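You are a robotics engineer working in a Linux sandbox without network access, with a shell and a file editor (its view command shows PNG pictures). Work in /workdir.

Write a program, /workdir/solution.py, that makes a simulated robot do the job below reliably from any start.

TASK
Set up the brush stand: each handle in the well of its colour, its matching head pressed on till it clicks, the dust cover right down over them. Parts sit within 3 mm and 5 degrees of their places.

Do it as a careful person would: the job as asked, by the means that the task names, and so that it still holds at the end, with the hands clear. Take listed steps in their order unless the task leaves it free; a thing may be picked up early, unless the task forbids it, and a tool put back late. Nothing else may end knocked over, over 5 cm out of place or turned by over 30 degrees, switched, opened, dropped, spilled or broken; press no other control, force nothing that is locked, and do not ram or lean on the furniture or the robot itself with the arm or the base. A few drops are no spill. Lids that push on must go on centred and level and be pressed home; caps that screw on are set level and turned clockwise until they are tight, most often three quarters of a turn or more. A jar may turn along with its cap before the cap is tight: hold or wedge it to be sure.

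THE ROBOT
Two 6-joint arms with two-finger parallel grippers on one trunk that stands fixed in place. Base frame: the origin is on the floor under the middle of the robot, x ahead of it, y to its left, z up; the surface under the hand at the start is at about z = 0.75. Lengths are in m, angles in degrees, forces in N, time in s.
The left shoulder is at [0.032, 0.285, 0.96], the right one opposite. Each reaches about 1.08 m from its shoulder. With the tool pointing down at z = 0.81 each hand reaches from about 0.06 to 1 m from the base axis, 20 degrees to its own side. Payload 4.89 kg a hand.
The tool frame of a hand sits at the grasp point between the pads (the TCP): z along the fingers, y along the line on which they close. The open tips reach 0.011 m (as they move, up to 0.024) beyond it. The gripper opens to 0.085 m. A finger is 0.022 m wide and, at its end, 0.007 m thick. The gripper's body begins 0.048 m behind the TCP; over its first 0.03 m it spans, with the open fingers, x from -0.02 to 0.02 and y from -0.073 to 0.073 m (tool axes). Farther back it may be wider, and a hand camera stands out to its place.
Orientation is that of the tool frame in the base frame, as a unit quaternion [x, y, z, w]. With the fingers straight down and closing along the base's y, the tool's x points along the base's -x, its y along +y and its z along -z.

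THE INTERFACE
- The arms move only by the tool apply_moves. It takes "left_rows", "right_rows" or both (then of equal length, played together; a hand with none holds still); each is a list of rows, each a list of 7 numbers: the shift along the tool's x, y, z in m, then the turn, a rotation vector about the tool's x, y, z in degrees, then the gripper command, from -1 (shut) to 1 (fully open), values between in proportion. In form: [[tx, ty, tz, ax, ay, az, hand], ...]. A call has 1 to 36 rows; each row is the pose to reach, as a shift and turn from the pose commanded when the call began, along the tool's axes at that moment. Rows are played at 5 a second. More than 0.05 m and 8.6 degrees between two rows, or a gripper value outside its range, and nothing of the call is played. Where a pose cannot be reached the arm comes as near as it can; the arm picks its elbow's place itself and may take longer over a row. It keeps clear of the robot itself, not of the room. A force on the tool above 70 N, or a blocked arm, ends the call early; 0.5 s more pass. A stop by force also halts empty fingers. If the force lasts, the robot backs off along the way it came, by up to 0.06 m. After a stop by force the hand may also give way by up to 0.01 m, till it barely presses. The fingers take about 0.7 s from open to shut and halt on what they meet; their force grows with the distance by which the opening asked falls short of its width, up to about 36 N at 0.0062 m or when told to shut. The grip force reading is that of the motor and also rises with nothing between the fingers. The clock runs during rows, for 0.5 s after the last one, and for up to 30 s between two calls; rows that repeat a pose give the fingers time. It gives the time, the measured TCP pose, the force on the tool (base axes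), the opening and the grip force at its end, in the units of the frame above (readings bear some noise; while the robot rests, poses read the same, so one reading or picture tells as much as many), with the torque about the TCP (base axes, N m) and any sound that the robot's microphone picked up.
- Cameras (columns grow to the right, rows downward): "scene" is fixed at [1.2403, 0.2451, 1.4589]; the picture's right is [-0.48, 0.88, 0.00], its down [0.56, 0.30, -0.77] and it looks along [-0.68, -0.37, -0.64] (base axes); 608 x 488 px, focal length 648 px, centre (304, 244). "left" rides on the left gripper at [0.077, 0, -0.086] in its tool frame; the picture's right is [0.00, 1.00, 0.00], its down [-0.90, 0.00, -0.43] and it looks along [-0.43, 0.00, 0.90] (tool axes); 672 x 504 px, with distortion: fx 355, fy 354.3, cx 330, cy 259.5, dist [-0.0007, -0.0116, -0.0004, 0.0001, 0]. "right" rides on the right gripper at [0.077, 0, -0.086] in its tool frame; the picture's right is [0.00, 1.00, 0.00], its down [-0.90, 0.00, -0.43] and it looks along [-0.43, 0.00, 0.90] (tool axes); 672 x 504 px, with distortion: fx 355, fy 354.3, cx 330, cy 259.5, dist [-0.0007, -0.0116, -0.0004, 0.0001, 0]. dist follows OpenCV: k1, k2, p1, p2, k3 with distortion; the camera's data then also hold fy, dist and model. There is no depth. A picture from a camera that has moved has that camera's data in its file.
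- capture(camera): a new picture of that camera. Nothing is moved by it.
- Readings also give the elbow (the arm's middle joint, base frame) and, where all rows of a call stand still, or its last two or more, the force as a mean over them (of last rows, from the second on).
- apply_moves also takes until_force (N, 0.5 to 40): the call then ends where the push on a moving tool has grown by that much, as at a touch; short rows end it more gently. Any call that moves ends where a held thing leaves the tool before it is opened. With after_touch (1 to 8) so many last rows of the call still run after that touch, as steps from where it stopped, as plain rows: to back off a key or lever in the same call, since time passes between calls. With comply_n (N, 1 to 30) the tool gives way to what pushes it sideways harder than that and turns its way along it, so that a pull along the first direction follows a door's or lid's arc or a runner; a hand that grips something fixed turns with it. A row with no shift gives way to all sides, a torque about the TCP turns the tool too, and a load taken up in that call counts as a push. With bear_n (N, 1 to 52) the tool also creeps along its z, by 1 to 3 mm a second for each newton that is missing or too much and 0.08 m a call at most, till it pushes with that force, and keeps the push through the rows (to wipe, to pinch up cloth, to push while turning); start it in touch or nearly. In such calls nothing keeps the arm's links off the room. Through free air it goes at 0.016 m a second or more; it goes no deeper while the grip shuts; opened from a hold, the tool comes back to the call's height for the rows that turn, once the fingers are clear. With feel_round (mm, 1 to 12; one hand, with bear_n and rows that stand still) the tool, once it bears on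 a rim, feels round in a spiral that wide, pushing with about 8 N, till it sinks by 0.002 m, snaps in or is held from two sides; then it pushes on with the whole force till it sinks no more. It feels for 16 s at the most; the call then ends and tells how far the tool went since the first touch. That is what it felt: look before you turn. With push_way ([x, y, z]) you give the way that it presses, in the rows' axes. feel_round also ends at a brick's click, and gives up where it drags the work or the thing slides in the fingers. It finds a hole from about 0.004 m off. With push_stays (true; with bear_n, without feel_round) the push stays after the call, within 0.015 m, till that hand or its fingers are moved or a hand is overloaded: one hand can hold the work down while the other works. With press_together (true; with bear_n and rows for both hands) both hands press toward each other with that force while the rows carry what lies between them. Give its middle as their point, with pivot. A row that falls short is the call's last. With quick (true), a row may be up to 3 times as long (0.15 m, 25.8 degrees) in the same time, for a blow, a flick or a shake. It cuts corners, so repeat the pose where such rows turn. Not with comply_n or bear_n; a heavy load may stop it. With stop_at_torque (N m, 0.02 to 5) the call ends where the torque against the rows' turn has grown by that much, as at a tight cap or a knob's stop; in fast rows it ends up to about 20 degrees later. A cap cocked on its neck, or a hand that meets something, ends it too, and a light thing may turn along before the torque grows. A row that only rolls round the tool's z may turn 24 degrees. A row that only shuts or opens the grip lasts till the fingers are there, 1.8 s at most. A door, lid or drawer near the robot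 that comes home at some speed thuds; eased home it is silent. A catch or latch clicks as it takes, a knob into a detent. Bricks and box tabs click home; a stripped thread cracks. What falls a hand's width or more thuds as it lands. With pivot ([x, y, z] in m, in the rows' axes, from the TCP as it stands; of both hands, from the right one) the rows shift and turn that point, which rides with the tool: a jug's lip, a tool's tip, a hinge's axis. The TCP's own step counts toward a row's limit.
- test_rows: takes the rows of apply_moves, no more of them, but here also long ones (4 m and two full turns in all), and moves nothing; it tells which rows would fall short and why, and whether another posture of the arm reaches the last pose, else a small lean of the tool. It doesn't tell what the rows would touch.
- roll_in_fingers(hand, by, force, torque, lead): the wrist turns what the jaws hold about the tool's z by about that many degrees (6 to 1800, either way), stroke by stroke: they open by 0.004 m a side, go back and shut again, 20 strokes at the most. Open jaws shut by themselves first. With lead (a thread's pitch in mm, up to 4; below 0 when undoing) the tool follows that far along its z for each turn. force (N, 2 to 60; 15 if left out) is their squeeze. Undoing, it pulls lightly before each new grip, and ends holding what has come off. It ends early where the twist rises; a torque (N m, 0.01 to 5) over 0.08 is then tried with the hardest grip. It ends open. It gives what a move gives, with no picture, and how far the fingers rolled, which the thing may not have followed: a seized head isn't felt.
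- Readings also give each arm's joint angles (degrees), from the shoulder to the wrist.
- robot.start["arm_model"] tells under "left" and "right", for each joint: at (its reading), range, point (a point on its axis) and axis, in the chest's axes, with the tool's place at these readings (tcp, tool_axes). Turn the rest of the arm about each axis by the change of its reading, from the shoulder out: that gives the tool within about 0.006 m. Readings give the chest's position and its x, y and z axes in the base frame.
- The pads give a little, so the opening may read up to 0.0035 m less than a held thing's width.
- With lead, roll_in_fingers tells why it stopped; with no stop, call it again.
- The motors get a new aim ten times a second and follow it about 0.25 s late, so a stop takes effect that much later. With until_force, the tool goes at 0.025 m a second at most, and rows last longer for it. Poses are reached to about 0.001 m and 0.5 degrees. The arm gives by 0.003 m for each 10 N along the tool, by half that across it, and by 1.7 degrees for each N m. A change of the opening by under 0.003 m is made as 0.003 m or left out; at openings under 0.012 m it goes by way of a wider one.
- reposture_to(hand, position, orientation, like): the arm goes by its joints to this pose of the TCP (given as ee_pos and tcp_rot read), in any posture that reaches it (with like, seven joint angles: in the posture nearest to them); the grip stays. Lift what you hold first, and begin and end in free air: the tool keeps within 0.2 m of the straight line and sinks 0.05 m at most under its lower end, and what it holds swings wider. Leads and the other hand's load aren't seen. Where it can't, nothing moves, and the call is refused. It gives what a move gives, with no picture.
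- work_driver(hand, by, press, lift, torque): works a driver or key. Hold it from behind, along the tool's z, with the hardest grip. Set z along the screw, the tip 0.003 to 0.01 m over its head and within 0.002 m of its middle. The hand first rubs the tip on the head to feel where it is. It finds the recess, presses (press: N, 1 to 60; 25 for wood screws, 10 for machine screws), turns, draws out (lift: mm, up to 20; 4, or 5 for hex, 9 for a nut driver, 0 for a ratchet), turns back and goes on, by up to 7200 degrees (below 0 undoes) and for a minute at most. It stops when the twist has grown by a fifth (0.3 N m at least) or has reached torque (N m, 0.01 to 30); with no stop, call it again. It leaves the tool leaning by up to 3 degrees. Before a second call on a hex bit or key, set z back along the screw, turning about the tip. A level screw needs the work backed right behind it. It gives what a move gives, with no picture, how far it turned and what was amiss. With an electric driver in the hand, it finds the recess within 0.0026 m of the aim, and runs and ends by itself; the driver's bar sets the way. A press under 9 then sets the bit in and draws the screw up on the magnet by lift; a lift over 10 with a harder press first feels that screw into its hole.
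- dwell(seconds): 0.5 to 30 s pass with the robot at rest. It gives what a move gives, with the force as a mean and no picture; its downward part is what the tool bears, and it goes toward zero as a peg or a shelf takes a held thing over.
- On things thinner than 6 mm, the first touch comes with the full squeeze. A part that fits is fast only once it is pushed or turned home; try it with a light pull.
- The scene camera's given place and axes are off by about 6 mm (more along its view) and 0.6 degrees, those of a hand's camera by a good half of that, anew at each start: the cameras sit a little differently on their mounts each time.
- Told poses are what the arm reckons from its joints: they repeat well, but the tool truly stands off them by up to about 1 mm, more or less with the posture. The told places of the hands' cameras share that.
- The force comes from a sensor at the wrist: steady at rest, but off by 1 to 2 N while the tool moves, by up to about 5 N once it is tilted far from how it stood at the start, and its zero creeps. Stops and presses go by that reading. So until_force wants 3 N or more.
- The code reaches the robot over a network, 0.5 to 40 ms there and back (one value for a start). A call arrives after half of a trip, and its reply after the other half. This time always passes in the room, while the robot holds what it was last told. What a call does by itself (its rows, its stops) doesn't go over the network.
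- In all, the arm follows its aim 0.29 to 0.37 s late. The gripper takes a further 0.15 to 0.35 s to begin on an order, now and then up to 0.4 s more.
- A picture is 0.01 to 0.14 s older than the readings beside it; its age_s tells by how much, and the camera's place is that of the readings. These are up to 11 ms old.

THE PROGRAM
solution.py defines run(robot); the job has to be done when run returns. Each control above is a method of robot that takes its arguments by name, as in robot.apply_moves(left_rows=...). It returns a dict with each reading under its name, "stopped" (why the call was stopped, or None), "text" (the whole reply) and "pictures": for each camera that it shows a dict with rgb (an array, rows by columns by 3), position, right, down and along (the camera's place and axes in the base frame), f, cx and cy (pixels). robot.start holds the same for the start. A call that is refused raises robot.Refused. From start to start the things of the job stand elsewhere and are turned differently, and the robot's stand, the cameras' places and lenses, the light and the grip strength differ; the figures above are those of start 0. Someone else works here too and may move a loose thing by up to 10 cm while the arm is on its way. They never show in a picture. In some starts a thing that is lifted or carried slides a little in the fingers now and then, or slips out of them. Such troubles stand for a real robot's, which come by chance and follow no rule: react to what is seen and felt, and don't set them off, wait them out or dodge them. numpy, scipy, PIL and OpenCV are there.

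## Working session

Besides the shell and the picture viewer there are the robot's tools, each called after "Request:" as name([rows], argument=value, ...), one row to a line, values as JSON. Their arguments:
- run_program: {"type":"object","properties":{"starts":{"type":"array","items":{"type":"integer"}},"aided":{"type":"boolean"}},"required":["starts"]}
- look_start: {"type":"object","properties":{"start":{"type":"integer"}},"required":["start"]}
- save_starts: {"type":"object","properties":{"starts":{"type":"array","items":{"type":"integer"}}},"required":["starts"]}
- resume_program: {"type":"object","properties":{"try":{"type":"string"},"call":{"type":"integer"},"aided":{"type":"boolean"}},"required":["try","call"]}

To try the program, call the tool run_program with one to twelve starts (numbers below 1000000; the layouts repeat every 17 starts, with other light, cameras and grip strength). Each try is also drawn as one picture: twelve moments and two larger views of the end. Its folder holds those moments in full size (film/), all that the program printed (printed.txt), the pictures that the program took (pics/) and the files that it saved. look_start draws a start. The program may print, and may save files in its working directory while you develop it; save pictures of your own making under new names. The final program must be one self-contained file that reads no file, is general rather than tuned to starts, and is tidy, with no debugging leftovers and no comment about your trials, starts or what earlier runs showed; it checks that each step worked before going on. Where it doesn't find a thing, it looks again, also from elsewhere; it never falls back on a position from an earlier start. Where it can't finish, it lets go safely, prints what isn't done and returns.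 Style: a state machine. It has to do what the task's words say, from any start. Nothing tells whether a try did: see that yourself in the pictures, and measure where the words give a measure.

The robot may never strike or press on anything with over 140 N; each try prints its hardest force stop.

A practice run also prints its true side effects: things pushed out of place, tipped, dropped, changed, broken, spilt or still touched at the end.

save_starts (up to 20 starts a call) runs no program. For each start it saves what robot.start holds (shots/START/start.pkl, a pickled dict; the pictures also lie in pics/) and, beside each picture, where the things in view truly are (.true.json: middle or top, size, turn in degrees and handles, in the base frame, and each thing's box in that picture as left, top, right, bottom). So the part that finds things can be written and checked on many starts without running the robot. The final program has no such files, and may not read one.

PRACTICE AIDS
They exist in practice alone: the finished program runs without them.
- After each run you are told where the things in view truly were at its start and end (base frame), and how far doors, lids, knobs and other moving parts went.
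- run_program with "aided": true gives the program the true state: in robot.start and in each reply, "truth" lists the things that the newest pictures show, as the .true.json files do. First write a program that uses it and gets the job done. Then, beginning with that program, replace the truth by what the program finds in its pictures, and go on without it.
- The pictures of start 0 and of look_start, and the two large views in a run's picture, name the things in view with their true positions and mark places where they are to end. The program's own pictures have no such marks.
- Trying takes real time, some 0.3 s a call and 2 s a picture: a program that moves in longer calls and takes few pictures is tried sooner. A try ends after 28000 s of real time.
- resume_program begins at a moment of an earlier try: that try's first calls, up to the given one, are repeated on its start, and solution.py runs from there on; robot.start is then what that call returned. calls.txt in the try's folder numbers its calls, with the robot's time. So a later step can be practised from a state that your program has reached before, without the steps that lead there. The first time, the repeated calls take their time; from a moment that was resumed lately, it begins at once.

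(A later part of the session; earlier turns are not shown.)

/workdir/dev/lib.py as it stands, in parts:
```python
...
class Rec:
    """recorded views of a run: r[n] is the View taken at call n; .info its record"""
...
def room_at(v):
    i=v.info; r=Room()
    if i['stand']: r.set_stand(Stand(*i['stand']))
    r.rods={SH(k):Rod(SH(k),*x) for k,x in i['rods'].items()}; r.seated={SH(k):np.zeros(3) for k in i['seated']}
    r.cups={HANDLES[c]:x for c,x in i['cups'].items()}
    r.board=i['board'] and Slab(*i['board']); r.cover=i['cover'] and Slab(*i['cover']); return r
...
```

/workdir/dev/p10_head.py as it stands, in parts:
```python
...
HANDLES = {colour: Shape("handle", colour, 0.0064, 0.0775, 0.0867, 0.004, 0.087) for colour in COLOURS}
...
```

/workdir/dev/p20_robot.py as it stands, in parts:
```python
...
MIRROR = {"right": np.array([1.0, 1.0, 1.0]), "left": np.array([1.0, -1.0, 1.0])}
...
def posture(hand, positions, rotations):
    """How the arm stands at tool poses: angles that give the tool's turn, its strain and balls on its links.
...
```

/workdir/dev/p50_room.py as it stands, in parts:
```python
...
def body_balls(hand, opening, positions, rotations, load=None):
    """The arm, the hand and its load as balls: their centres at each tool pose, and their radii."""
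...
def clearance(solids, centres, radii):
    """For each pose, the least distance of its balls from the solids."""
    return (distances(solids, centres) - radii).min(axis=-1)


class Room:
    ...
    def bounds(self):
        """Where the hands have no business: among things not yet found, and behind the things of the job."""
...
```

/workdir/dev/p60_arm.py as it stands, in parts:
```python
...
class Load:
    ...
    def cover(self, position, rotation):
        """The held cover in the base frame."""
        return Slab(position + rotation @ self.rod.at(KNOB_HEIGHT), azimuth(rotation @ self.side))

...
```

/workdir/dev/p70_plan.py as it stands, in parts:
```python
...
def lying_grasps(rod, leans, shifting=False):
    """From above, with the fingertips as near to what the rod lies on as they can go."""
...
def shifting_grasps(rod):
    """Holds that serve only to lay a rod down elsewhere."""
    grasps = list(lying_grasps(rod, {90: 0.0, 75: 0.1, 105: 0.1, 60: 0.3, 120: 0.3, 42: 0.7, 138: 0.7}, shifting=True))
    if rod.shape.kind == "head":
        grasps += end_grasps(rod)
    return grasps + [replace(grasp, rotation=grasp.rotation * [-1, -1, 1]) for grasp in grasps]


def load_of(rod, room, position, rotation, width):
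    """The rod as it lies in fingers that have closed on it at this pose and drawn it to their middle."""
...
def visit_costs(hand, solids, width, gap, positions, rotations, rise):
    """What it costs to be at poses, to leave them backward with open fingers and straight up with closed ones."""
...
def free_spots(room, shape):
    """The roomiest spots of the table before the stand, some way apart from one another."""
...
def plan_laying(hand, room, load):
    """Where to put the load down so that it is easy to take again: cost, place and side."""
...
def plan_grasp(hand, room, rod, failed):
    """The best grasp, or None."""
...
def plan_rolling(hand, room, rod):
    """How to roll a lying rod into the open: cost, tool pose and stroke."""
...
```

```bash
cd /workdir/dev; cat p80_job.py
```

```text
# ---------------------------------------------------------------- the job

STAGES = {"handle": list(HANDLES.values()), "head": list(HEADS.values()), "cover": [KNOB]}
PARTS = [shape for stage in STAGES.values() for shape in stage]
STANDING_HEIGHT = {"handle": 0.10, "head": 0.07, "cover": 0.19}
SURVEY_SPOTS = [(-0.07, 0.27), (-0.09, -0.25), (-0.1, -0.42), (-0.12, 0.0), (-0.07, 0.45), (0.0, -0.2), (0.0, 0.15),
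                (0.07, -0.06), (0.07, 0.06)]
MOST_STEPS, MOST_SETBACKS, MOST_SETBACKS_WITH_A_PART = 260, 28, 10

# How a part goes in: from how high over its seat, with what play, and how far down it is when it has found the way;
# the doubt in the aim (ahead, aside, at the ends of a turned cover); the force, the step and the number of tries.
Fit = namedtuple("Fit", "entry play sunk doubt force step tries")
FITS = {"handle": Fit(WELL_DEPTH, 0.0013, 0.005, (0.0013, 0.0008, 0.0), 12.0, 0.002, 18),
        "head": Fit(0.0095, 0.0013, 0.0013, (0.0012, 0.0008, 0.0), 6.0, 0.001, 14),
        "cover": Fit(WELL_DEPTH, 0.0011, 0.006, (0.0009, 0.0007, 0.0005), 4.0, 0.002, 16)}


class Search:
    """Where the way into a seat may be: offsets from the aim, whose odds each miss lowers."""

    def __init__(self, fit):
        self.play = fit.play
        self.spots = np.random.default_rng(0).standard_t(3, (2500, 3)) * fit.doubt
        self.odds = np.ones(len(self.spots))
        self.offset = np.zeros(3)

    def fits(self, offsets):
        ahead, aside, turned = np.moveaxis(np.abs(offsets[..., None, :] - self.spots), -1, 0)
        return 1 - ramp(np.hypot(ahead + turned, aside), 0.6 * self.play, 1.3 * self.play)

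    def miss(self, offset):
        self.odds *= 1 - 0.95 * self.fits(offset)
        self.offset = self.spots[np.argmax(self.fits(self.spots[:500]) @ self.odds)]


class Job:
    """The state machine. Each state is a method that does one step, checks it and returns the next state."""

    def __init__(self, robot):
        self.robot = robot
        self.room = Room()
        self.arms = [Arm(robot, hand, self.room) for hand in MIRROR]
        self.part = None
        self.views = []
        self.failed_grasps = []
        self.hints = []
        self.inspected_for = "handle"
        self.stand_refound = False
        self.setbacks = Counter()

    def run(self):
        state = self.overview
        for _ in range(MOST_STEPS):
            try:
                state = state()
            except (Trouble, self.robot.Refused) as trouble:
                print(f"Setback: {trouble}")
                self.setbacks[self.part] += 1
                state = self.recover
            if state is None:
                return
            if self.setbacks[self.part] > MOST_SETBACKS_WITH_A_PART or self.setbacks.total() > MOST_SETBACKS:
                break
        self.give_up()

    def use(self, arm):
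        """Give one arm the room to work in."""
        for other in self.arms:
            if other is not arm:
                other.park()
        self.arm = arm

    def use_arm_near(self, point):
        right, left = self.arms
        self.use(left if point[1] > (0.25 if self.arm is right else -0.05) else right)

    def viewing_yaw(self, point):
        """From which side to look at a point: after each setback, from another."""
        return self.arm.natural_yaw(point) / 2 + (0, 15, -15, 35, -35)[self.setbacks[self.part] % 5]

    def stage(self):
        """The kind of part whose turn it is."""
        return next((shape.kind for shape in PARTS if shape not in self.room.seated), "done")

    def missing(self):
        return [shape for shape in PARTS if self.room.place_of(shape) is None]

    def notice(self, views, shape):
        """Look for a part in the pictures and note its place; tells whether it was seen."""
        room = self.room
        if shape == KNOB:
            cover = find_cover(views, room.table_z + BOARD_FLOOR + COVER_HEIGHT + KNOB_HEIGHT)
            room.cover = cover or room.cover
            return bool(cover)
        rod = search_rod(views, shape, room.table_z, room.rods.get(shape))
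        if rod is None and shape.kind == "head" == self.stage():
            rod = find_on_spigot(views, room.seat(shape))
        if rod is None:
            return False
        exact = measure_rod(views, rod, room.table_z)
        room.rods[shape] = rod = exact or rod
        if shape.kind == "handle" and rod.upright and abs(rod.base[2] - room.table_z - BOARD_FLOOR) < 0.003:
            room.cups[shape] = rod.base
        return bool(exact)

    def notice_board(self, views):
        room = self.room
        room.board = (room.board and fit_board(views, room.board)) or find_board(views, room.table_z) or room.board

    def look_at_cover(self, top, distance):
        """Look for the cover where its knob's top is thought to be; tells whether it was seen."""
        yaw = self.viewing_yaw(top)
        self.views = self.arm.look(top - 0.011 * UP, [(yaw + 30, 15, distance), (yaw - 30, 28, distance)], KNOB)
        return self.notice(self.views, KNOB)

    def lift(self, least):
        """Raise the load by the least height, and right out of the stand if it is in it."""
        arm, room, shape = self.arm, self.room, self.part
        rod = arm.load.rod.carried(arm.aim, arm.aim_rotation)
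        way = rod.axis if rod.upright else UP
        if room.near_stand(rod):
            least = max(least, room.seat(shape).base[2] + HOVER[shape.kind] - rod.base[2])
        arm.move(arm.aim + least * way / way[2], step=0.008)

    def lose(self, shape, place):
        """Forget where a part was, and look for it near the place first."""
        self.hints.insert(0, np.array([*place[:2], self.room.table_z + 0.02]))
        self.room.rods.pop(shape, None)
        self.room.seated.pop(shape, None)
        if shape == KNOB:
            self.room.cover = None

    # ------------------------------------------------------------ states: looking

    def overview(self):
        """From high up, find the stand and the cover, which is the tallest thing to keep clear of."""
        room = self.room
        room.unseen_height = STANDING_HEIGHT["cover"]
        for x, arm in itertools.product((0.83, 0.93, 0.72), self.arms):
            self.use(arm)
            views, stand = [], None
            for y in (-0.08, 0.1, -0.25, 0.28):
                views += arm.look(np.array([x, y, TABLE_Z + 0.1]) * MIRROR[arm.hand], [(0, 15, 0.35)])
                if views and not stand and (stand := spot_stand(views[-1], TABLE_Z + STAND_HEIGHT)):
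                    room.set_stand(stand)
                    for view in views:
                        view.maps.clear()
                if stand and any(self.notice([view], KNOB) for view in reversed(views)):
                    room.unseen_height = STANDING_HEIGHT["handle"]
                    return self.calibrate
        raise Trouble("the stand and the cover are not in sight")

    def calibrate(self):
        """Learn how each hand's camera is mounted, from the stand's rings; then measure the cover anew."""
        room = self.room
        for arm in self.arms:
            if arm.calibrated:
                continue
            self.use(arm)
            yaw = self.viewing_yaw(room.stand.centre)
            wishes = [(yaw + 55, 15, 0.19), (yaw, -15, 0.19), (yaw - 50, 15, 0.19), (yaw - 10, 50, 0.19),
                      (yaw + 20, 35, 0.19)]
            seen = [(view, stand) for view in arm.look(room.stand.centre + 0.05 * UP, wishes)
                    if (stand := spot_stand(view, room.stand.centre[2]))]
            sightings = [(view, ring_centres(view, stand)) for view, stand in seen]
            known = any(other.calibrated for other in self.arms)
            stand = None
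            if sum(len(centres) >= 3 for _, centres in sightings) >= 3:
                stand = calibrate(arm.camera, sightings, room.stand, 0.0016 if known else 0.2)
            if not stand or any(sighted.colours != stand.colours for _, sighted in seen):
                raise Trouble(f"the {arm.hand} camera's pictures of the stand do not agree")
            room.set_stand(stand)
            arm.calibrated = True
        self.use_arm_near(room.cover.centre)
        if not self.look_at_cover(room.cover.centre, 0.25):
            self.lose(KNOB, room.cover.centre)
        return self.survey

    def survey(self):
        """Look over the table, spot by spot, until every part is found."""
        room = self.room
        for spot in self.hints[:2] + [room.stand.centre + [x, y, -0.02] for x, y in SURVEY_SPOTS]:
            if not self.missing():
                break
            room.unseen_height = max(STANDING_HEIGHT[shape.kind] for shape in self.missing())
            self.use_arm_near(spot)
            if not room.cover and self.look_at_cover(spot + COVER_HEIGHT * UP, 0.3):
                room.unseen_height = STANDING_HEIGHT["handle"]
            rods = [shape for shape in self.missing() if shape != KNOB]
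            if rods:
                yaw = self.viewing_yaw(spot)
                views = self.arm.look(spot, [(yaw + 30, 35, 0.28), (yaw, 5, 0.28), (yaw - 30, 35, 0.28)])
                for shape in rods:
                    self.notice(views, shape)
                if not room.board:
                    self.notice_board(views)
        if self.missing():
            self.setbacks[self.part] += 1
            raise Trouble("not in sight: " + ", ".join(map(str, self.missing())))
        room.unseen_height, self.hints = 0.0, []
        return self.choose

    def choose(self):
        """Pick the next part and the arm for it. Each stage begins with an inspection of what is done."""
        room = self.room
        for shape in STAGES.get(self.stage(), []):
            if shape not in room.seated and room.is_home(shape):
                room.set_seated(shape)
        if room.cover_in_the_way():
            waiting = [KNOB]
        elif self.inspected_for != self.stage():
            return self.inspect
        elif self.stage() == "done":
            return self.finish
        else:
            waiting = [shape for shape in STAGES[self.stage()] if shape not in room.seated]
        if self.stage() == "handle":
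            waiting.sort(key=lambda shape: np.linalg.norm(room.place_of(shape).base - room.stand.centre))
        best = (np.inf, waiting[self.setbacks.total() % len(waiting)], None)
        for (order, shape), arm in itertools.product(enumerate(waiting), self.arms):
            cost = 0.6 * order + 0.6 * self.setbacks[shape] + 0.4 * (arm is not self.arm)
            if cost < best[0] and (grasp := plan_grasp(arm.hand, room, room.place_of(shape), self.failed_grasps)):
                best = min(best, (cost + grasp.cost, shape, arm), key=lambda option: option[0])
        _, self.part, arm = best
        rod = room.place_of(self.part)
        self.use(arm or min(self.arms, key=lambda arm: plan_rolling(arm.hand, room, rod)[0]))
        return self.locate

    def locate(self):
        """Look closely at the part and at what lies around it."""
        room, arm, shape = self.room, self.arm, self.part
        rod = room.place_of(shape)
        if shape == KNOB:
            seen = self.look_at_cover(room.cover.centre, 0.23)
        else:
            target = rod.at(shape.body_end * (0.75 if shape.kind == "handle" else 0.5))
            yaw = self.viewing_yaw(target)
            wishes = ([(yaw + 35, 40, 0.19), (yaw - 35, 40, 0.19)] if rod.upright else
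                      [(yaw + 50, 20, 0.17), (yaw, -10, 0.17), (yaw - 50, 20, 0.17)])
            self.views = arm.look(target, wishes, shape)
            seen = self.notice(self.views, shape)
        if not seen:
            self.lose(shape, rod.base)
            raise Trouble(f"the {shape} is not where it was seen")
        for other, neighbour in list(room.rods.items()):
            if other != shape and np.linalg.norm(neighbour.base - rod.base) < 0.1:
                self.notice(self.views, other)
        if not rod.upright:
            self.notice_board(self.views)
        if np.linalg.norm(room.place_of(shape).base - rod.base) > 0.03 or room.is_home(shape):
            return self.choose
        return self.take

    def inspect(self):
        """Check that the stand, and every part that was put in place, stands there."""
        room, arm = self.room, self.arm
        if KNOB in room.seated:
            del room.seated[KNOB]
            if not self.look_at_cover(room.cover.centre, 0.23):
                self.lose(KNOB, room.stand.centre)
                raise Trouble("the cover is not on the stand")
            room.set_stand(fit_stand(self.views, room.stand) or room.stand)
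            if not room.is_home(KNOB):
                raise Trouble("the cover is not right down")
            room.set_seated(KNOB)
        else:
            yaw = self.viewing_yaw(room.stand.centre)
            wishes = [(yaw + 30, 40, 0.21), (yaw, 28, 0.23), (yaw - 30, 40, 0.21)]
            views = arm.look(room.stand.centre + 0.035 * UP, wishes)
            stand = fit_stand(views, room.stand)
            if not stand:
                return self.refind_stand
            room.set_stand(stand)
            topmost = [shape for shape in room.seated if shape.kind == "head" or HEADS[shape.colour] not in room.seated]
            for shape in topmost:
                seat = room.seat(shape)
                rod = measure_rod(views, seat, room.table_z)
                error = rod.at(shape.body_end) - seat.at(shape.body_end) if rod else None
                if rod is None or np.linalg.norm(error) > 0.003:
                    self.lose(shape, seat.base)
                    raise Trouble(f"the {shape} is not in its place")
                if shape.kind == "handle":
                    room.seated[shape] = room.seated[shape] + 0.5 * error * [1, 1, 0]
        self.inspected_for = self.stage()
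        return self.choose

    def refind_stand(self):
        """The stand has been moved: find it again."""
        room, arm = self.room, self.arm
        yaw = self.viewing_yaw(room.stand.centre)
        for wishes in ([(yaw, -10, 0.3), (yaw + 30, 5, 0.3)], [(yaw - 30, 15, 0.35), (yaw, 28, 0.35)]):
            views = arm.look(room.stand.centre, wishes)
            for view in views:
                stand = find_stand(view, room.stand.centre[2], 4)
                if stand and stand.colours == room.stand.colours and (stand := fit_stand(views, stand)):
                    room.set_stand(stand)
                    self.stand_refound = True
                    return self.carry if arm.load else self.choose
        raise Trouble("the stand is not in sight")

    # ------------------------------------------------------------ states: handling

    def take(self):
        """Close the fingers on the part and lift it."""
        room, arm, shape = self.room, self.arm, self.part
        rod = room.place_of(shape)
        grasp = plan_grasp(arm.hand, room, rod, self.failed_grasps)
        if grasp is None:
            return self.roll_out
        self.failed_grasps.append(grasp)
        back = -APPROACH * grasp.rotation[:, 2]
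        arm.travel(grasp.position + back, grasp.rotation, grasp.opening)
        view = arm.view()
        if has_left(view, rod, room.things(shape)):
            raise Trouble(f"the {shape} has been moved")
        self.notice(self.views + [view], shape)
        s = (grasp.position - rod.base) @ rod.axis - 0.01
        shift, rod = room.place_of(shape).at(s) - rod.at(s), room.place_of(shape)
        if np.linalg.norm(shift) > 0.004:
            raise Trouble(f"the {shape} is not where it seemed to be")
        if arm.touch(grasp.position + shift, 5.0, 0.005):
            if np.linalg.norm(arm.position - grasp.position - shift) > 0.003:
                raise Trouble(f"the fingers met something on their way to the {shape}")
            arm.move(arm.aim + 0.0007 * UP)
        arm.set_opening(0.0)
        if not -0.0045 < arm.width - grasp.width < 0.0035:
            raise Trouble(f"the fingers closed to {arm.width * 1000:.1f} mm, which is not the {shape}")
        arm.load = load_of(rod, room, arm.position, arm.rotation, arm.width)
        room.pick_up(shape)
        self.failed_grasps.pop()
        self.lift(LIFT[shape.kind])
        self.stand_refound = False
        return self.carry if grasp.final else self.lay_down

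    def roll_out(self):
        """Roll a part that the fingers do not fit around away from what it lies against."""
        arm, rod = self.arm, self.room.place_of(self.part)
        cost, position, rotation, stroke = plan_rolling(arm.hand, self.room, rod)
        if rod.upright or not np.isfinite(cost):
            raise Trouble(f"the {arm.hand} hand has no way to take the {self.part}")
        self.setbacks[self.part] += 1
        arm.travel(position + 0.02 * UP, rotation, 0.0)
        if not arm.touch(position - 0.003 * UP, 4.0, 0.001):
            raise Trouble(f"the fingertips did not meet the {self.part}")
        arm.move(arm.aim - 0.0015 * UP)
        arm.move(arm.aim + stroke, step=0.002)
        arm.move(arm.aim + 0.004 * UP, step=0.001)
        arm.move(arm.aim + 0.03 * UP)
        rod.base = rod.base + ROLL * unit(stroke * [1, 1, 0])
        return self.locate

    def carry(self):
        """Bring the part over its seat, and see that the stand is still there."""
        room, arm, shape = self.room, self.arm, self.part
        cost, seat, side = plan_placing(arm.hand, room, arm.load)
        if not np.isfinite(cost):
            return self.lay_down
        arm.travel(*carrying_poses(arm.load, seat.base + HOVER[shape.kind] * UP, UP, side))
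        view = arm.view()
        if shape == KNOB:
            follow_held_cover(view, arm.load)
        stand = fit_stand([view], room.stand)
        if not stand:
            return self.put_in if self.stand_refound or shape == KNOB else self.refind_stand
        moved = np.linalg.norm(stand.wells() - room.stand.wells(), axis=1).max()
        if shape.kind == "handle" or moved > 0.002:
            room.set_stand(stand)
        return self.carry if moved > 0.004 else self.put_in

    def put_in(self):
        """Lower the part, feeling for the way in, and press it home."""
        room, arm, shape = self.room, self.arm, self.part
        load, fit, seat = arm.load, FITS[shape.kind], room.seat(shape)
        yaw = azimuth(arm.aim_rotation @ load.side)
        yaw += wrap(room.stand.yaw - yaw, 180) * (shape == KNOB)
        ways, half_length = heading(yaw + np.array([-90.0, 0.0])), COVER_SIZE[0] / 2
        search = Search(fit)
        for _ in range(fit.tries):
            side = heading(yaw + np.degrees(search.offset[2] / half_length))
            position, rotation = carrying_poses(load, seat.base + search.offset[:2] @ ways, UP, side)
            arm.move(np.array([*position[:2], arm.aim[2]]), rotation)
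            arm.snaps = 0
            if not arm.touch(position - 0.009 * UP, fit.force, fit.step):
                raise Trouble(f"the {shape} finds no seat")
            over_rim = (arm.position - position)[2] - fit.entry
            if over_rim < -fit.sunk and self.press_home(position):
                room.set_seated(shape)
                return self.let_go
            if over_rim > 0.014:
                raise Trouble(f"the {shape} meets something over its seat")
            if over_rim > 0.0018:
                load.slide_down(over_rim)
                search = Search(fit)
            else:
                turned = np.radians(wrap(azimuth(arm.rotation @ load.side) - yaw)) * half_length * (shape == KNOB)
                search.miss(np.array([*ways @ (arm.position + arm.rotation @ load.foot() - seat.base), turned]))
            arm.move(np.array([*arm.aim[:2], position[2] + fit.entry + max(over_rim, 0) + 0.006]))
            if shape == KNOB and follow_held_cover(arm.view(), load):
                search = Search(fit)
        raise Trouble(f"the {shape} does not go in")

    def press_home(self, aim):
        """Push a part that has found its way in; tells whether it is home."""
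        arm = self.arm
        if self.part.kind == "head":
            for force in (22.0, 32.0):
                if not arm.snaps:
                    arm.touch(aim - 0.02 * UP, force, 0.001)
            return arm.snaps > 0
        if (arm.position - aim)[2] > 0.003:
            arm.touch(aim - 0.009 * UP, 14.0, 0.002)
        return self.part.kind == "handle" or (arm.position - aim)[2] < 0.015

    def lay_down(self):
        """Put the part down where it is easy to take again."""
        arm = self.arm
        self.setbacks[self.part] += 1
        cost, place, side = plan_laying(arm.hand, self.room, arm.load)
        if not np.isfinite(cost):
            raise Trouble(f"no free spot for the {self.part}")
        position, rotation = carrying_poses(arm.load, place.base, place.axis, side)
        arm.travel(position + 0.025 * UP, rotation)
        if arm.touch(position - 0.006 * UP, 4.0, 0.002):
            arm.move(arm.aim + 0.0005 * UP)
        return self.let_go

    def let_go(self):
        """Open the fingers and draw them back."""
        arm = self.arm
        self.room.put_down(arm.load, arm.position, arm.rotation)
        width, arm.load = arm.load.width, None
        arm.set_opening(width + 2 * FINGER_GAP + 0.001)
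        arm.move(arm.aim - APPROACH * arm.aim_rotation[:, 2], step=0.01)
        return self.choose

    # ------------------------------------------------------------ states: trouble and the end

    def recover(self):
        """Get the hand into a known state, then go on with whatever is next."""
        arm = self.arm
        if arm.load:
            self.inspected_for = None
            if arm.holds():
                self.lift(0.02)
                return self.lay_down
            self.lose(self.part, arm.position)
            arm.load = None
        if arm.opening == 0:
            arm.set_opening(arm.width + 2 * FINGER_GAP)
        if clearance(self.room.solids(), *arm.balls(arm.aim, arm.aim_rotation)) < 0.015:
            arm.move(arm.aim - 0.03 * arm.aim_rotation[:, 2], step=0.01)
        if not all(other.calibrated for other in self.arms):
            return self.overview
        return self.survey

    def give_up(self):
        """Put down what is held, clear the hands and say what is left."""
        try:
            if self.arm.load and self.arm.holds():
                self.lay_down()
                self.let_go()
            for arm in self.arms:
                arm.park()
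        except (Trouble, self.robot.Refused) as trouble:
            print(f"Could not clear the hands: {trouble}")
        left = [str(shape) for shape in PARTS if shape not in self.room.seated]
        print("Not in place: " + ", ".join(left) if left else "All is in place, but not checked.")

    def finish(self):
        for arm in self.arms:
            arm.park()
        print("The brush stand is set up.")


def run(robot):
    Job(robot).run()
```

```bash
cd /workdir/dev; cat lib.py; cat ed.py; cat dev_tail.py; ls /workdir; ls /workdir/runs 2>/dev/null | tail -15
```

```text
import sys, glob, pickle, time
from tools import load, save, grid, zoom
import numpy as np
np.set_printoptions(suppress=True, linewidth=200, precision=2)
for f in sorted(glob.glob('/workdir/dev/p[0-9][0-9]_*.py')): exec(compile(open(f).read(), f, 'exec'), globals())
def views(run, hand):
    out={}; cam=None
    for f in sorted(glob.glob(f'/workdir/runs/{run}/shot*_{hand}_*.pkl')):
        o=pickle.load(open(f,'rb')); p=o['pictures'][hand]; P=np.array(o[hand+'_ee_pos']); R=Rot.from_quat(o[hand+'_tcp_rot']).as_matrix()
        cam=cam or Camera(p,P,R); out[o['tag']]=View(p,cam,P,R,o[hand+'_gripper_width'])
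    return out
def truth(run):
    by={}
    for t in pickle.load(open(f'/workdir/runs/{run}/truth.pkl','rb')): by.setdefault(t['name'],[]).append(t)
    return by
NAMES=dict(pink='powder',teal='blusher',purple='contour',yellow='blending',blue='shader')
def calibrated(run,hand):
    V=views(run,hand); S=[]; 
    for t,v in V.items():
        if 'stand' not in t: continue
        if not S:
            s=find_stand(v,.792,3)
            if s: balance_white(v,s)
        s=find_stand(v,.792,5)
        s=s and fit_stand([v],s,True)
        if s is None: continue
        if S and s.colours!=st.colours: s=Stand(s.centre,s.yaw+180,s.colours[::-1])
        st=s; S.append((v,ring_centres(v,s)))
    st=calibrate(v.camera,S,st,.1)
    for v in V.values(): v.place_camera()
    return V,st
def show(v,gamma=0.7): return np.clip(255*(v.rgb*v.camera.gain/255.)**gamma,0,255).astype(np.uint8)
from PIL import Image
def SH(k): return KNOB if k[0]=='cover' else (HANDLES if k[0]=='handle' else HEADS)[k[1]]
class Rec:
    """recorded views of a run: r[n] is the View taken at call n; .info its record"""
    def __init__(s,run):
        s.dir=glob.glob(f'/workdir/runs/{run}*')[0]; s.rec=pickle.load(open(s.dir+'/rec.pkl','rb')); s.cams={}
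        for h,d in s.rec['cameras'].items():
            c=Camera.__new__(Camera); vars(c).update(d); s.cams[h]=c
        s.files=[f for f in sorted(glob.glob(s.dir+'/pics/*.png')) if not f.split('/')[-1].startswith('000')]
        s.info={v['n']:v for v in s.rec['views']}; s.index={v['n']:k for k,v in enumerate(s.rec['views'])}; s.calls={c['n']:c for c in s.rec['calls']}
    def __getitem__(s,n):
        i=s.info[n]; f=s.files[s.index[n]]; assert i['hand'] in f
        v=View(dict(rgb=np.array(Image.open(f).convert('RGB')),f=i['focal'][0],fy=i['focal'][1],cx=i['centre'][0],cy=i['centre'][1],dist=i['dist']),s.cams[i['hand']],i['position'],i['rotation'],i['opening'])
        v.info=i; v.n=n; return v
    def of(s,state,kind=None): return [n for n,i in s.info.items() if i['state']==state and (kind is None or (i['part'] and i['part'][0]==kind))]
    def between(s,a,b): return [s[n] for n in s.info if a<=n<=b]
def room_at(v):
    i=v.info; r=Room()
    if i['stand']: r.set_stand(Stand(*i['stand']))
    r.rods={SH(k):Rod(SH(k),*x) for k,x in i['rods'].items()}; r.seated={SH(k):np.zeros(3) for k in i['seated']}
    r.cups={HANDLES[c]:x for c,x in i['cups'].items()}
    r.board=i['board'] and Slab(*i['board']); r.cover=i['cover'] and Slab(*i['cover']); return r
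def load_at(v):
    b,a,s,w=v.info['load']; return Load(Rod(SH(v.info['part']),b,a),s,w)
def label(im,t):
    im=np.ascontiguousarray(im); cv2.putText(im,str(t),(4,16),0,0.55,(255,255,0),1); return im
def mark(im,v,pts,col=(0,255,0)):
    im=np.ascontiguousarray(im)
    for p in v.project(np.array(pts)).reshape(-1,2): cv2.circle(im,(int(round(p[0])),int(round(p[1]))),1,col,-1)
    return im
def half(im,k=.5): return cv2.resize(im,None,fx=k,fy=k,interpolation=cv2.INTER_AREA)
def key_of(sh): return 'dust cover' if sh==KNOB else 'handle#'+sh.colour if sh.kind=='handle' else NAMES[sh.colour]+' brush head'
def groups(r,states):
    out=[];last=None
    for n,i in r.info.items():
        if i['state'] in states:
            if last and n-last[0]<=3 and last[1]==(i['state'],i['part']) and len(out[-1])<3: out[-1].append(n)
            else: out.append([n])
            last=(n,(i['state'],i['part']))
    return out
def sub(f,a,b):
    f='/workdir/dev/'+f; s=open(f).read(); assert s.count(a)==1,(f,a[:60],s.count(a)); open(f,'w').write(s.replace(a,b))
def between(f,a,b,new):
    f='/workdir/dev/'+f; s=open(f).read(); i=s.index(a); j=s.index(b,i+1) if b else len(s); open(f,'w').write(s[:i]+new+s[j:])


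# ================= development only =================
import pickle, time, traceback
np.set_printoptions(suppress=True, linewidth=200, precision=1)
_LOG = []
_REC = dict(views=[], calls=[])
def _log(*a):
    _LOG.append(" ".join(str(x) for x in a))
def _mm(v): return np.round(np.asarray(v, float) * 1000, 1)
_NAMES = dict(pink='powder', teal='blusher', purple='contour', yellow='blending', blue='shader')

class _Spy:
    def __init__(self, robot):
        self.r, self.start, self.Refused = robot, robot.start, robot.Refused
        self.n, self.t, self.job, self.truth, self.state, self.pics = 0, 0, None, {}, '', 0
        self.track(robot.start.get("truth"))
        self.shifts, self.drops, self.rng = 0, 0, np.random.default_rng(int(robot.start['pictures']['scene']['rgb'].sum()))
    def track(self, truth):
        if not truth: return
        job = self.job
        arm = job and job.arm
        held = arm and arm.load and arm.load.rod.shape
        handles = [t for t in truth if t['name'] == 'brush handle']
        keyed = {t['name']: {'tilt': 0, 'yaw': 0, **t} for t in truth if t['name'] != 'brush handle' and 'centre' in t}
        old = {k: v for k, v in self.truth.items() if k.startswith('handle#')}
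        if handles and not old and len(handles) == 5:
            for c, t in zip(('purple', 'pink', 'yellow', 'blue', 'teal'), sorted(handles, key=lambda t: t['centre'][1])): keyed['handle#' + c] = t
        elif handles and old:
            ks = list(old)
            ref = [arm.load.rod.carried(arm.position, arm.rotation).at(.0435) if held and held.kind == 'handle' and k == 'handle#' + held.colour else np.array(old[k]['centre']) for k in ks]
            d = np.array([[np.linalg.norm(r - t['centre']) ** .5 for t in handles] for r in ref])
            for i, j in zip(*linear_sum_assignment(d)): keyed[ks[i]] = handles[j]
        for k, t in keyed.items():
            o = self.truth.get(k)
            if held and k == _key(held):
                rod = arm.load.rod.carried(arm.position, arm.rotation)
                c = rod.at(held.length / 2) if held != KNOB else rod.at(KNOB_HEIGHT - .085)
                e = arm.rotation.T @ (t['centre'] - c); w = t['centre'] - c
                cur = (e, t['tilt'] - angle_between(rod.axis, UP) + (wrap(t['yaw'] - azimuth(arm.rotation @ arm.load.side), 180) if held == KNOB else 0))
                last = getattr(self, 'inhand', None)
                if last is None or last[0] is not arm.load or np.linalg.norm(last[1][0] - e) > .0016 or abs(last[1][1] - cur[1]) > 1.6:
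                    yaw = f" yaw {wrap(t['yaw'] - azimuth(arm.rotation @ arm.load.side), 180):.1f}" if held == KNOB else ''
                    _log(f"    [{self.n}] TRUE in hand: tool {_mm(e)} world {_mm(w)} tilt {t['tilt']} (thought {angle_between(rod.axis, UP):.0f}){yaw}")
                    self.inhand = (arm.load, cur)
                self.truth[k] = t
            elif o is None: self.truth[k] = t
            elif np.linalg.norm(np.subtract(o['centre'], t['centre'])) > .0019 or abs(o['tilt'] - t['tilt']) > 2:
                _log(f"    [{self.n}] TRUE MOVED {k}: by {_mm(np.subtract(t['centre'], o['centre']))} to {t['centre']} yaw {o['yaw']}->{t['yaw']} tilt {o['tilt']}->{t['tilt']}" + (f" tcp {arm.position.round(3).tolist()}" if arm else ''))
                self.truth[k] = t
    def apply_moves(self, **kw):
        self.n += 1
        if self.n > 900 or time.time() - _T0[0] > 3600: raise RuntimeError("dev limit")
        hand = 'left' if 'left_rows' in kw else 'right'
        arm = next(a for a in self.job.arms if a.hand == hand); rows = kw[hand + '_rows']
        if _INJECT and arm.load and self.state == 'carry' and len(rows) > 6 and self.drops < _INJECT['most'] and self.rng.random() < _INJECT.get(arm.load.rod.shape.kind, 0):
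            k = int(self.rng.integers(1, len(rows) - 2)); self.drops += 1; g = 2 * (arm.width + .012) / FULL_OPENING - 1
            o = self.r.apply_moves(**{hand + '_rows': [r[:6] + [g if j >= k else -1] for j, r in enumerate(rows[:k + 3])]})
            _log(f"    [{self.n}] NOTE injected drop at row {k}/{len(rows)} tcp {o[hand + '_ee_pos']} {[l for l in o['text'].splitlines() if 'heard' in l]}")
            o = dict(self.r.apply_moves(**{hand + '_rows': [[0] * 6 + [-1]] * 4}), stopped='injected: the held thing left the tool'); self.n += 1
        else:
            o = self.r.apply_moves(**kw)
        self.t = o['time_s']
        arm.take_readings({**o, 'text': ''})
        heard = [l for l in o['text'].split('\n') if 'heard' in l]
        _REC['calls'].append(dict(n=self.n, kw=kw, o={k: v for k, v in o.items() if k != 'pictures'}))
        if heard or (o['stopped'] and 'was asked' not in o['stopped']): _log(f"    [{self.n}] {(o['stopped'] or '')[:70]} {heard}")
        if 'leant' in o['text']: _log(f"    [{self.n}] !! LEANT")
        if 'until_force' in kw and self.state in ('put_in', 'lay_down') and arm.load:
            rod = arm.load.rod.carried(arm.position, arm.rotation); seat = self.job.room.seat(rod.shape)
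            _log(f"    [{self.n}] touch {kw['until_force']}: {'stop' if o['stopped'] else 'free'} off seat {_mm(rod.base - seat.base)} F {np.array(o[hand + '_force'])} w {arm.width * 1000:.1f}")
        self.track(o.get('truth'))
        return o
    def capture(self, **kw):
        self.n += 1
        o = self.r.capture(**kw)
        self.track(o.get('truth'))
        return o

def _key(shape):
    return 'dust cover' if shape == KNOB else 'handle#' + shape.colour if shape.kind == 'handle' else _NAMES[shape.colour] + ' brush head'

def _wrap_state(name):
    f = getattr(Job, name)
    def g(self, *a):
        spy = self.robot; spy.state = name; t0 = time.process_time()
        if name not in ('choose', 'let_go'): _log(f"[{spy.n}] t={spy.t:.0f} {name} {self.part or ''} {self.arm.hand[0]}")
        if _INJECT and name == 'carry' and self.part != KNOB and spy.shifts < 2 and spy.rng.random() < _INJECT.get('stand', 0):
            room, old = self.room, self.room.stand; room.stand = None; seated, room.seated = room.seated, {}; others = room.things(self.part); room.stand, room.seated = old, seated
            for _ in range(50):
                new = Stand(old.centre + heading(spy.rng.uniform(0, 360)) * spy.rng.uniform(.02, .09), old.yaw + spy.rng.uniform(-15, 15), old.colours)
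                if new.centre[0] < old.centre[0] + .02 and distances(others, new.at(*rectangle_sides(FLANGE_SIZE, (8, 3))[0].T, -.035)).min() > .02 and new.wells()[:, 0].min() > room.landmarks()[:, 0].min() + .01:
                    room.stand = new; spy.shifts += 1; _log(f"    NOTE stand memory shifted by {_mm(new.centre - old.centre)} {new.yaw - old.yaw:.0f}"); break
        try:
            return f(self, *a)
        except Exception as e:
            _log(f"    [{spy.n}] !! {type(e).__name__}: {e}"); raise
        finally:
            if time.process_time() - t0 > 8: _log(f"    cpu {time.process_time() - t0:.0f}")
            if name == 'calibrate':
                for arm in self.arms: _log('    cam', arm.hand, _mm(arm.camera.correction[:3]), np.degrees(arm.camera.correction[3:]).round(2).tolist())
    setattr(Job, name, g)
for _n in _STATES: _wrap_state(_n)

_pick_up = Room.pick_up
def _look_pick_up(self, shape):
    _pick_up(self, shape)
    if _SPY[0].truth: _SPY[0].job.arm.view()
Room.pick_up = _look_pick_up

_view = Arm.view
def _rec_view(self):
    v = _view(self); spy = self.robot; job = spy.job
    _REC['views'].append(dict(n=spy.n, hand=self.hand, position=v.position, rotation=v.rotation, opening=v.opening, focal=v.focal, centre=v.centre, dist=v.dist,
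        state=spy.state, part=job.part and (job.part.kind, job.part.colour), truth=dict(spy.truth),
        load=self.load and (self.load.rod.base, self.load.rod.axis, self.load.side, self.load.width),
        stand=job.room.stand and (job.room.stand.centre, job.room.stand.yaw, job.room.stand.colours),
        rods={(s.kind, s.colour): (r.base, r.axis) for s, r in job.room.rods.items()}, seated=[(s.kind, s.colour) for s in job.room.seated],
        cups={s.colour: c for s, c in job.room.cups.items()},
        board=job.room.board and (job.room.board.centre, job.room.board.yaw), cover=job.room.cover and (job.room.cover.centre, job.room.cover.yaw)))
    return v
Arm.view = _rec_view

_notice = Job.notice
def _log_notice(self, views, shape):
    ok = _notice(self, views, shape); rod = self.room.place_of(shape); t = self.robot.truth.get(_key(shape))
    if shape == self.part or self.robot.state in ('survey', 'overview'):
        if rod is not None and (ok or shape == self.part):
            c = rod.at(shape.length / 2) if shape != KNOB else rod.at(KNOB_HEIGHT - .085)
            err = f"err {_mm(c - t['centre'])} tilt {angle_between(rod.axis, UP):.0f}/{t['tilt']}" if t else f"at {c.round(3).tolist()} tilt {angle_between(rod.axis, UP):.0f}"
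            if shape == self.part or not t or np.linalg.norm(c - t['centre']) > .003:
                _log(f"    {'saw' if ok else 'NOT seen'} {shape} {err}" + (f" az {azimuth(rod.axis):.0f}" if not rod.upright else '') + (f" yaw {self.room.cover.yaw:.1f}/{t and t['yaw']}" if shape == KNOB else ''))
    return ok
Job.notice = _log_notice

_set_stand = Room.set_stand
def _log_set_stand(self, stand):
    old = self.stand; _set_stand(self, stand); t = _SPY[0].truth.get('brush stand')
    d = old and np.linalg.norm(stand.wells() - old.wells(), axis=1).max()
    if not old or d > .0008 or _SPY[0].state == 'calibrate':
        _log(f"    stand {'change ' + str(_mm(stand.centre - old.centre)) + f' {wrap(stand.yaw - old.yaw):.2f}' if old else stand.colours}" + (f" err {_mm(stand.centre - t['centre'] - .021 * UP)} {wrap(stand.yaw - t['yaw'], 180):.1f}" if t else ''))
Room.set_stand = _log_set_stand
_SPY = []
_T0 = [time.time()]

def run(robot):
    spy = _Spy(robot); _SPY[:] = [spy]; _LOG.clear(); _REC['views'].clear(); _REC['calls'].clear(); t0 = _T0[0] = time.time()
    job = Job(spy); spy.job = job
    import builtins, io
    globals()['print'] = lambda *a: builtins.print(*a) if not str(a[0]).startswith('Setback') else None
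    try:
        job.run()
    except Exception:
        _log(traceback.format_exc()); print("CRASH", traceback.format_exc()[-600:])
    finally:
        _log(f"end calls {spy.n} pics {len(_REC['views'])} t={spy.t:.0f} real {time.time() - t0:.0f} cpu {time.process_time():.0f}")
        _REC['cameras'] = {a.hand: vars(a.camera) for a in job.arms}
        open('log.txt', 'w').write("\n".join(_LOG) + "\n")
        pickle.dump(_REC, open('rec.pkl', 'wb'))
all_truth.txt
alltruth.py
dev
pics
runs
shots
solution.py
start0
view
018_start1020
018_start1021
018_start1023
019_start2001
019_start2002
019_start2003
019_start2004
020_start1030
020_start1031
020_start1032
020_start1033
020_start1034
020_start1035
020_start1036
020_start1037
```

```bash
cd /workdir/dev; grep -n "" ../runs/020_start1033/log.txt | sed -n 1,200p | grep -v "touch\|TRUE in hand" | cut -c1-190 | head -90
```

```text
1:[0] t=0 overview  r
2:    stand ('blue', 'yellow', 'purple', 'teal', 'pink') err [-5.2  1.1 -3.7] -0.2
3:    saw dust cover err [-6.1 -1.2 -0.6] tilt 0/0 yaw 83.8/83.0
4:[5] t=8 calibrate  r
5:    stand change [ 5.2 -0.3  3.6] -0.12 err [ 0.   0.8 -0. ] -0.3
6:    stand change [-1.3 -1.5  0.3] -0.12 err [-1.3 -0.7  0.2] -0.5
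7:    cpu 9
8:    cam right [-1.1  0.2 -1.7] [-0.04, -0.67, 0.16]
9:    cam left [  1.    1.9 -11.4] [0.08, -0.29, -0.18]
10:[30] t=52 survey  l
11:[43] t=75 locate purple handle r
12:    saw purple handle err [-0.2  1.6  1. ] tilt 0/0
13:[47] t=83 take purple handle r
14:    saw purple handle err [-0.3  1.5  1.1] tilt 0/0
16:[53] t=93 carry purple handle r
17:    stand change [1.3 1.4 0. ] 0.12 err [-0.   0.7  0.2] -0.3
18:[55] t=96 put_in purple handle r
21:[59] t=108 locate pink handle r
22:    saw pink handle err [-0.6  1.2  1.1] tilt 0/0
23:[63] t=115 take pink handle r
24:    saw pink handle err [-0.5  1.2  1. ] tilt 0/0
26:[69] t=124 carry pink handle r
27:[71] t=128 put_in pink handle r
29:[75] t=139 locate yellow handle r
30:    saw yellow handle err [-0.8  2.3  0.8] tilt 0/0
31:[79] t=147 take yellow handle r
32:    saw yellow handle err [-0.8  2.3  0.7] tilt 0/0
33:    [83] TRUE MOVED handle#yellow: by [-1.  2.  1.] to [0.695, 0.211, 0.802] yaw 83.0->83.0 tilt 0->0 tcp [0.689, 0.211, 0.828]
35:[85] t=156 carry yellow handle r
36:    NOTE stand memory shifted by [-37.7  18.    0. ] -2
37:[87] t=161 refind_stand yellow handle r
38:    stand change [ 37.4 -18.7   0. ] 1.91 err [-0.1  0.4  0.2] -0.3
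39:[91] t=167 carry yellow handle r
40:    NOTE stand memory shifted by [ 10.1 -69.4   0. ] 7
41:[93] t=170 put_in yellow handle r
43:    [96] TRUE MOVED handle#yellow: by [ 0. -3.  0.] to [0.795, -0.173, 0.805] yaw 99.0->99.0 tilt 0->4 tcp [0.79, -0.171, 0.832]
44:    [97] TRUE MOVED handle#yellow: by [ -2. -41. -48.] to [0.793, -0.214, 0.757] yaw 99.0->176.0 tilt 4->90 tcp [0.765, -0.178, 0.869]
45:[97] t=183 locate blue handle r
46:    saw blue handle err [-0.1  2.6  0.9] tilt 0/0
47:[101] t=190 take blue handle r
48:    saw blue handle err [-0.1  2.5  1. ] tilt 0/0
49:    [105] TRUE MOVED handle#blue: by [0. 2. 1.] to [0.7, 0.253, 0.802] yaw 83.0->83.0 tilt 0->0 tcp [0.694, 0.253, 0.829]
51:[107] t=199 carry blue handle r
52:[109] t=205 refind_stand blue handle r
53:    stand change [-10.2  69.4   0. ] -7.32 err [-0.1  0.4  0.2] -0.3
54:[113] t=211 carry blue handle r
55:[115] t=215 put_in blue handle r
57:[119] t=227 locate teal handle r
58:    saw teal handle err [-0.5  1.9  1. ] tilt 0/0
59:[123] t=235 take teal handle r
60:    saw teal handle err [-0.4  2.   0.9] tilt 0/0
62:[129] t=244 carry teal handle r
63:[131] t=249 put_in teal handle r
65:[135] t=261 inspect teal handle r
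66:    [141] !! Trouble: the yellow handle is not in its place
67:[141] t=269 recover teal handle r
68:[141] t=269 survey teal handle r
69:[147] t=277 locate yellow handle r
70:    saw yellow handle err [0.4 0.6 0.2] tilt 91/90 az -93
71:[153] t=286 take yellow handle r
72:[153] t=286 roll_out yellow handle r
73:    [153] !! Trouble: the right hand has no way to take the yellow handle
74:[153] t=286 recover yellow handle r
75:[153] t=286 survey yellow handle r
76:[153] t=286 locate yellow handle r
77:    saw yellow handle err [ 0.2  1.3 -0.2] tilt 90/90 az -94
78:[159] t=296 take yellow handle r
79:[159] t=296 roll_out yellow handle r
80:    [159] !! Trouble: the right hand has no way to take the yellow handle
81:[159] t=296 recover yellow handle r
82:[159] t=296 survey yellow handle r
83:[159] t=296 locate yellow handle r
84:    saw yellow handle err [ 0.1  0.9 -0.2] tilt 90/90 az -93
85:[165] t=306 take yellow handle r
86:[165] t=306 roll_out yellow handle r
87:    [165] !! Trouble: the right hand has no way to take the yellow handle
88:[165] t=306 recover yellow handle r
89:[165] t=306 survey yellow handle r
90:[165] t=306 locate yellow handle r
91:    saw yellow handle err [-0.9  1.9  1.1] tilt 88/90 az -95
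92:[171] t=317 take yellow handle r
93:[171] t=317 roll_out yellow handle r
94:    [171] !! Trouble: the right hand has no way to take the yellow handle
95:[171] t=317 recover yellow handle r
96:[171] t=317 survey yellow handle r
97:[171] t=317 locate yellow handle r
98:    saw yellow handle err [ 0.7 -0.2  1.8] tilt 94/90 az -91
99:[177] t=326 take yellow handle r
100:[177] t=326 roll_out yellow handle r
101:    [177] !! Trouble: the right hand has no way to take the yellow handle
```

```bash
cd /workdir/dev; cat > t_1033.py <<'E'
from lib import *
r=Rec('020_start1033'); ns=[n for n in r.info if 153<n<=165]; v=r[ns[-1]]; room=room_at(v); room.cover_home=None
sh=HANDLES['yellow']; rod=room.rods[sh]; print(rod.base.round(4),rod.axis, 'stand',room.stand.centre.round(3),room.stand.yaw,'cover',room.cover.centre.round(3),room.cover.yaw, 'board', room.board.centre.round(3))
print(room.seated.keys().__len__(), [str(s) for s in room.rods])
for hand in MIRROR:
    solids=room.solids(sh)+room.bounds()
    for name,gs in [('direct',list(lying_grasps(rod,{58:0,52:.2,65:.1,72:.4}))),('shift',shifting_grasps(rod))]:
        ok=0; st=0
        for g in gs:
            c=visit_costs(hand,solids,g.width,g.gap,g.position[None],g.rotation[None],.04)[0]
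            ok+=np.isfinite(c); st+=np.isfinite(posture(hand,g.position[None],g.rotation[None]).strain[0])
        print(hand,name,len(gs),'reach',st,'free',ok)
    g=gs[0]; load=load_of(rod,room,g.position,g.rotation,g.width); print('lay',plan_laying(hand,room,load)[0], 'roll', plan_rolling(hand,room,rod)[0])
    g=plan_grasp(hand,room,rod,[]); print(g and (g.cost,g.final))
    for g in gs[:1]:
        c,rad=body_balls(hand,g.opening,g.position[None],g.rotation[None])
        print([round(float(clearance([s],c,rad)[0]),4) for s in solids])
print(free_spots(room,sh).round(3))
E
python3 t_1033.py
```

```text
[ 0.8  -0.17  0.76] [-0.06 -1.    0.  ] stand [ 0.78 -0.06  0.79] 86.71626454857896 cover [0.78 0.2  0.93] 83.04831720388582 board [ 0.66 -0.33  0.76]
4 ['blue head', 'yellow head', 'purple head', 'teal head', 'pink head', 'yellow handle']
right direct 48 reach 48 free 0
right shift 392 reach 392 free 0
lay 0.05 roll inf
None
[0.001, 0.031, 0.0349, 0.0341, 0.0529, 0.051, 0.1749, 0.0867, 0.0513, 0.1666, 0.1559, 0.1194, 0.0874, 0.0659, 0.2227, 0.3724, 0.3346, 0.2631, 0.4105, 0.2978, 0.2006, 0.2918, 0.0982, 0.0962, 0.093, 0.0324, 0.0303, 0.0285, 0.1078, 0.104, 0.1018, 0.1409, 0.1304, 0.1217, 0.073, 0.0653, 0.06, 0.0506, 0.1197, 0.0086, 0.0839, -0.0204]
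left direct 48 reach 0 free 0
left shift 392 reach 128 free 0
lay 0.05 roll inf
None
[0.001, 0.031, 0.0349, 0.0341, 0.0529, 0.051, 0.21, 0.0867, 0.0513, 0.1945, 0.1559, 0.1194, 0.0874, 0.0659, 0.1803, 0.2269, 0.2029, 0.1689, 0.2544, 0.1829, 0.0782, 0.1418, 0.0982, 0.0962, 0.093, 0.0324, 0.0303, 0.0285, 0.1078, 0.104, 0.1018, 0.1859, 0.1799, 0.1755, 0.073, 0.0653, 0.06, 0.0506, 0.0807, 0.0086, 0.0717, -0.031]
[[ 0.67 -0.06  0.76]
 [ 0.67  0.01  0.76]
 [ 0.65 -0.12  0.76]
 [ 0.77 -0.43  0.76]
 [ 0.65 -0.06  0.76]
 [ 0.65  0.01  0.76]]
```

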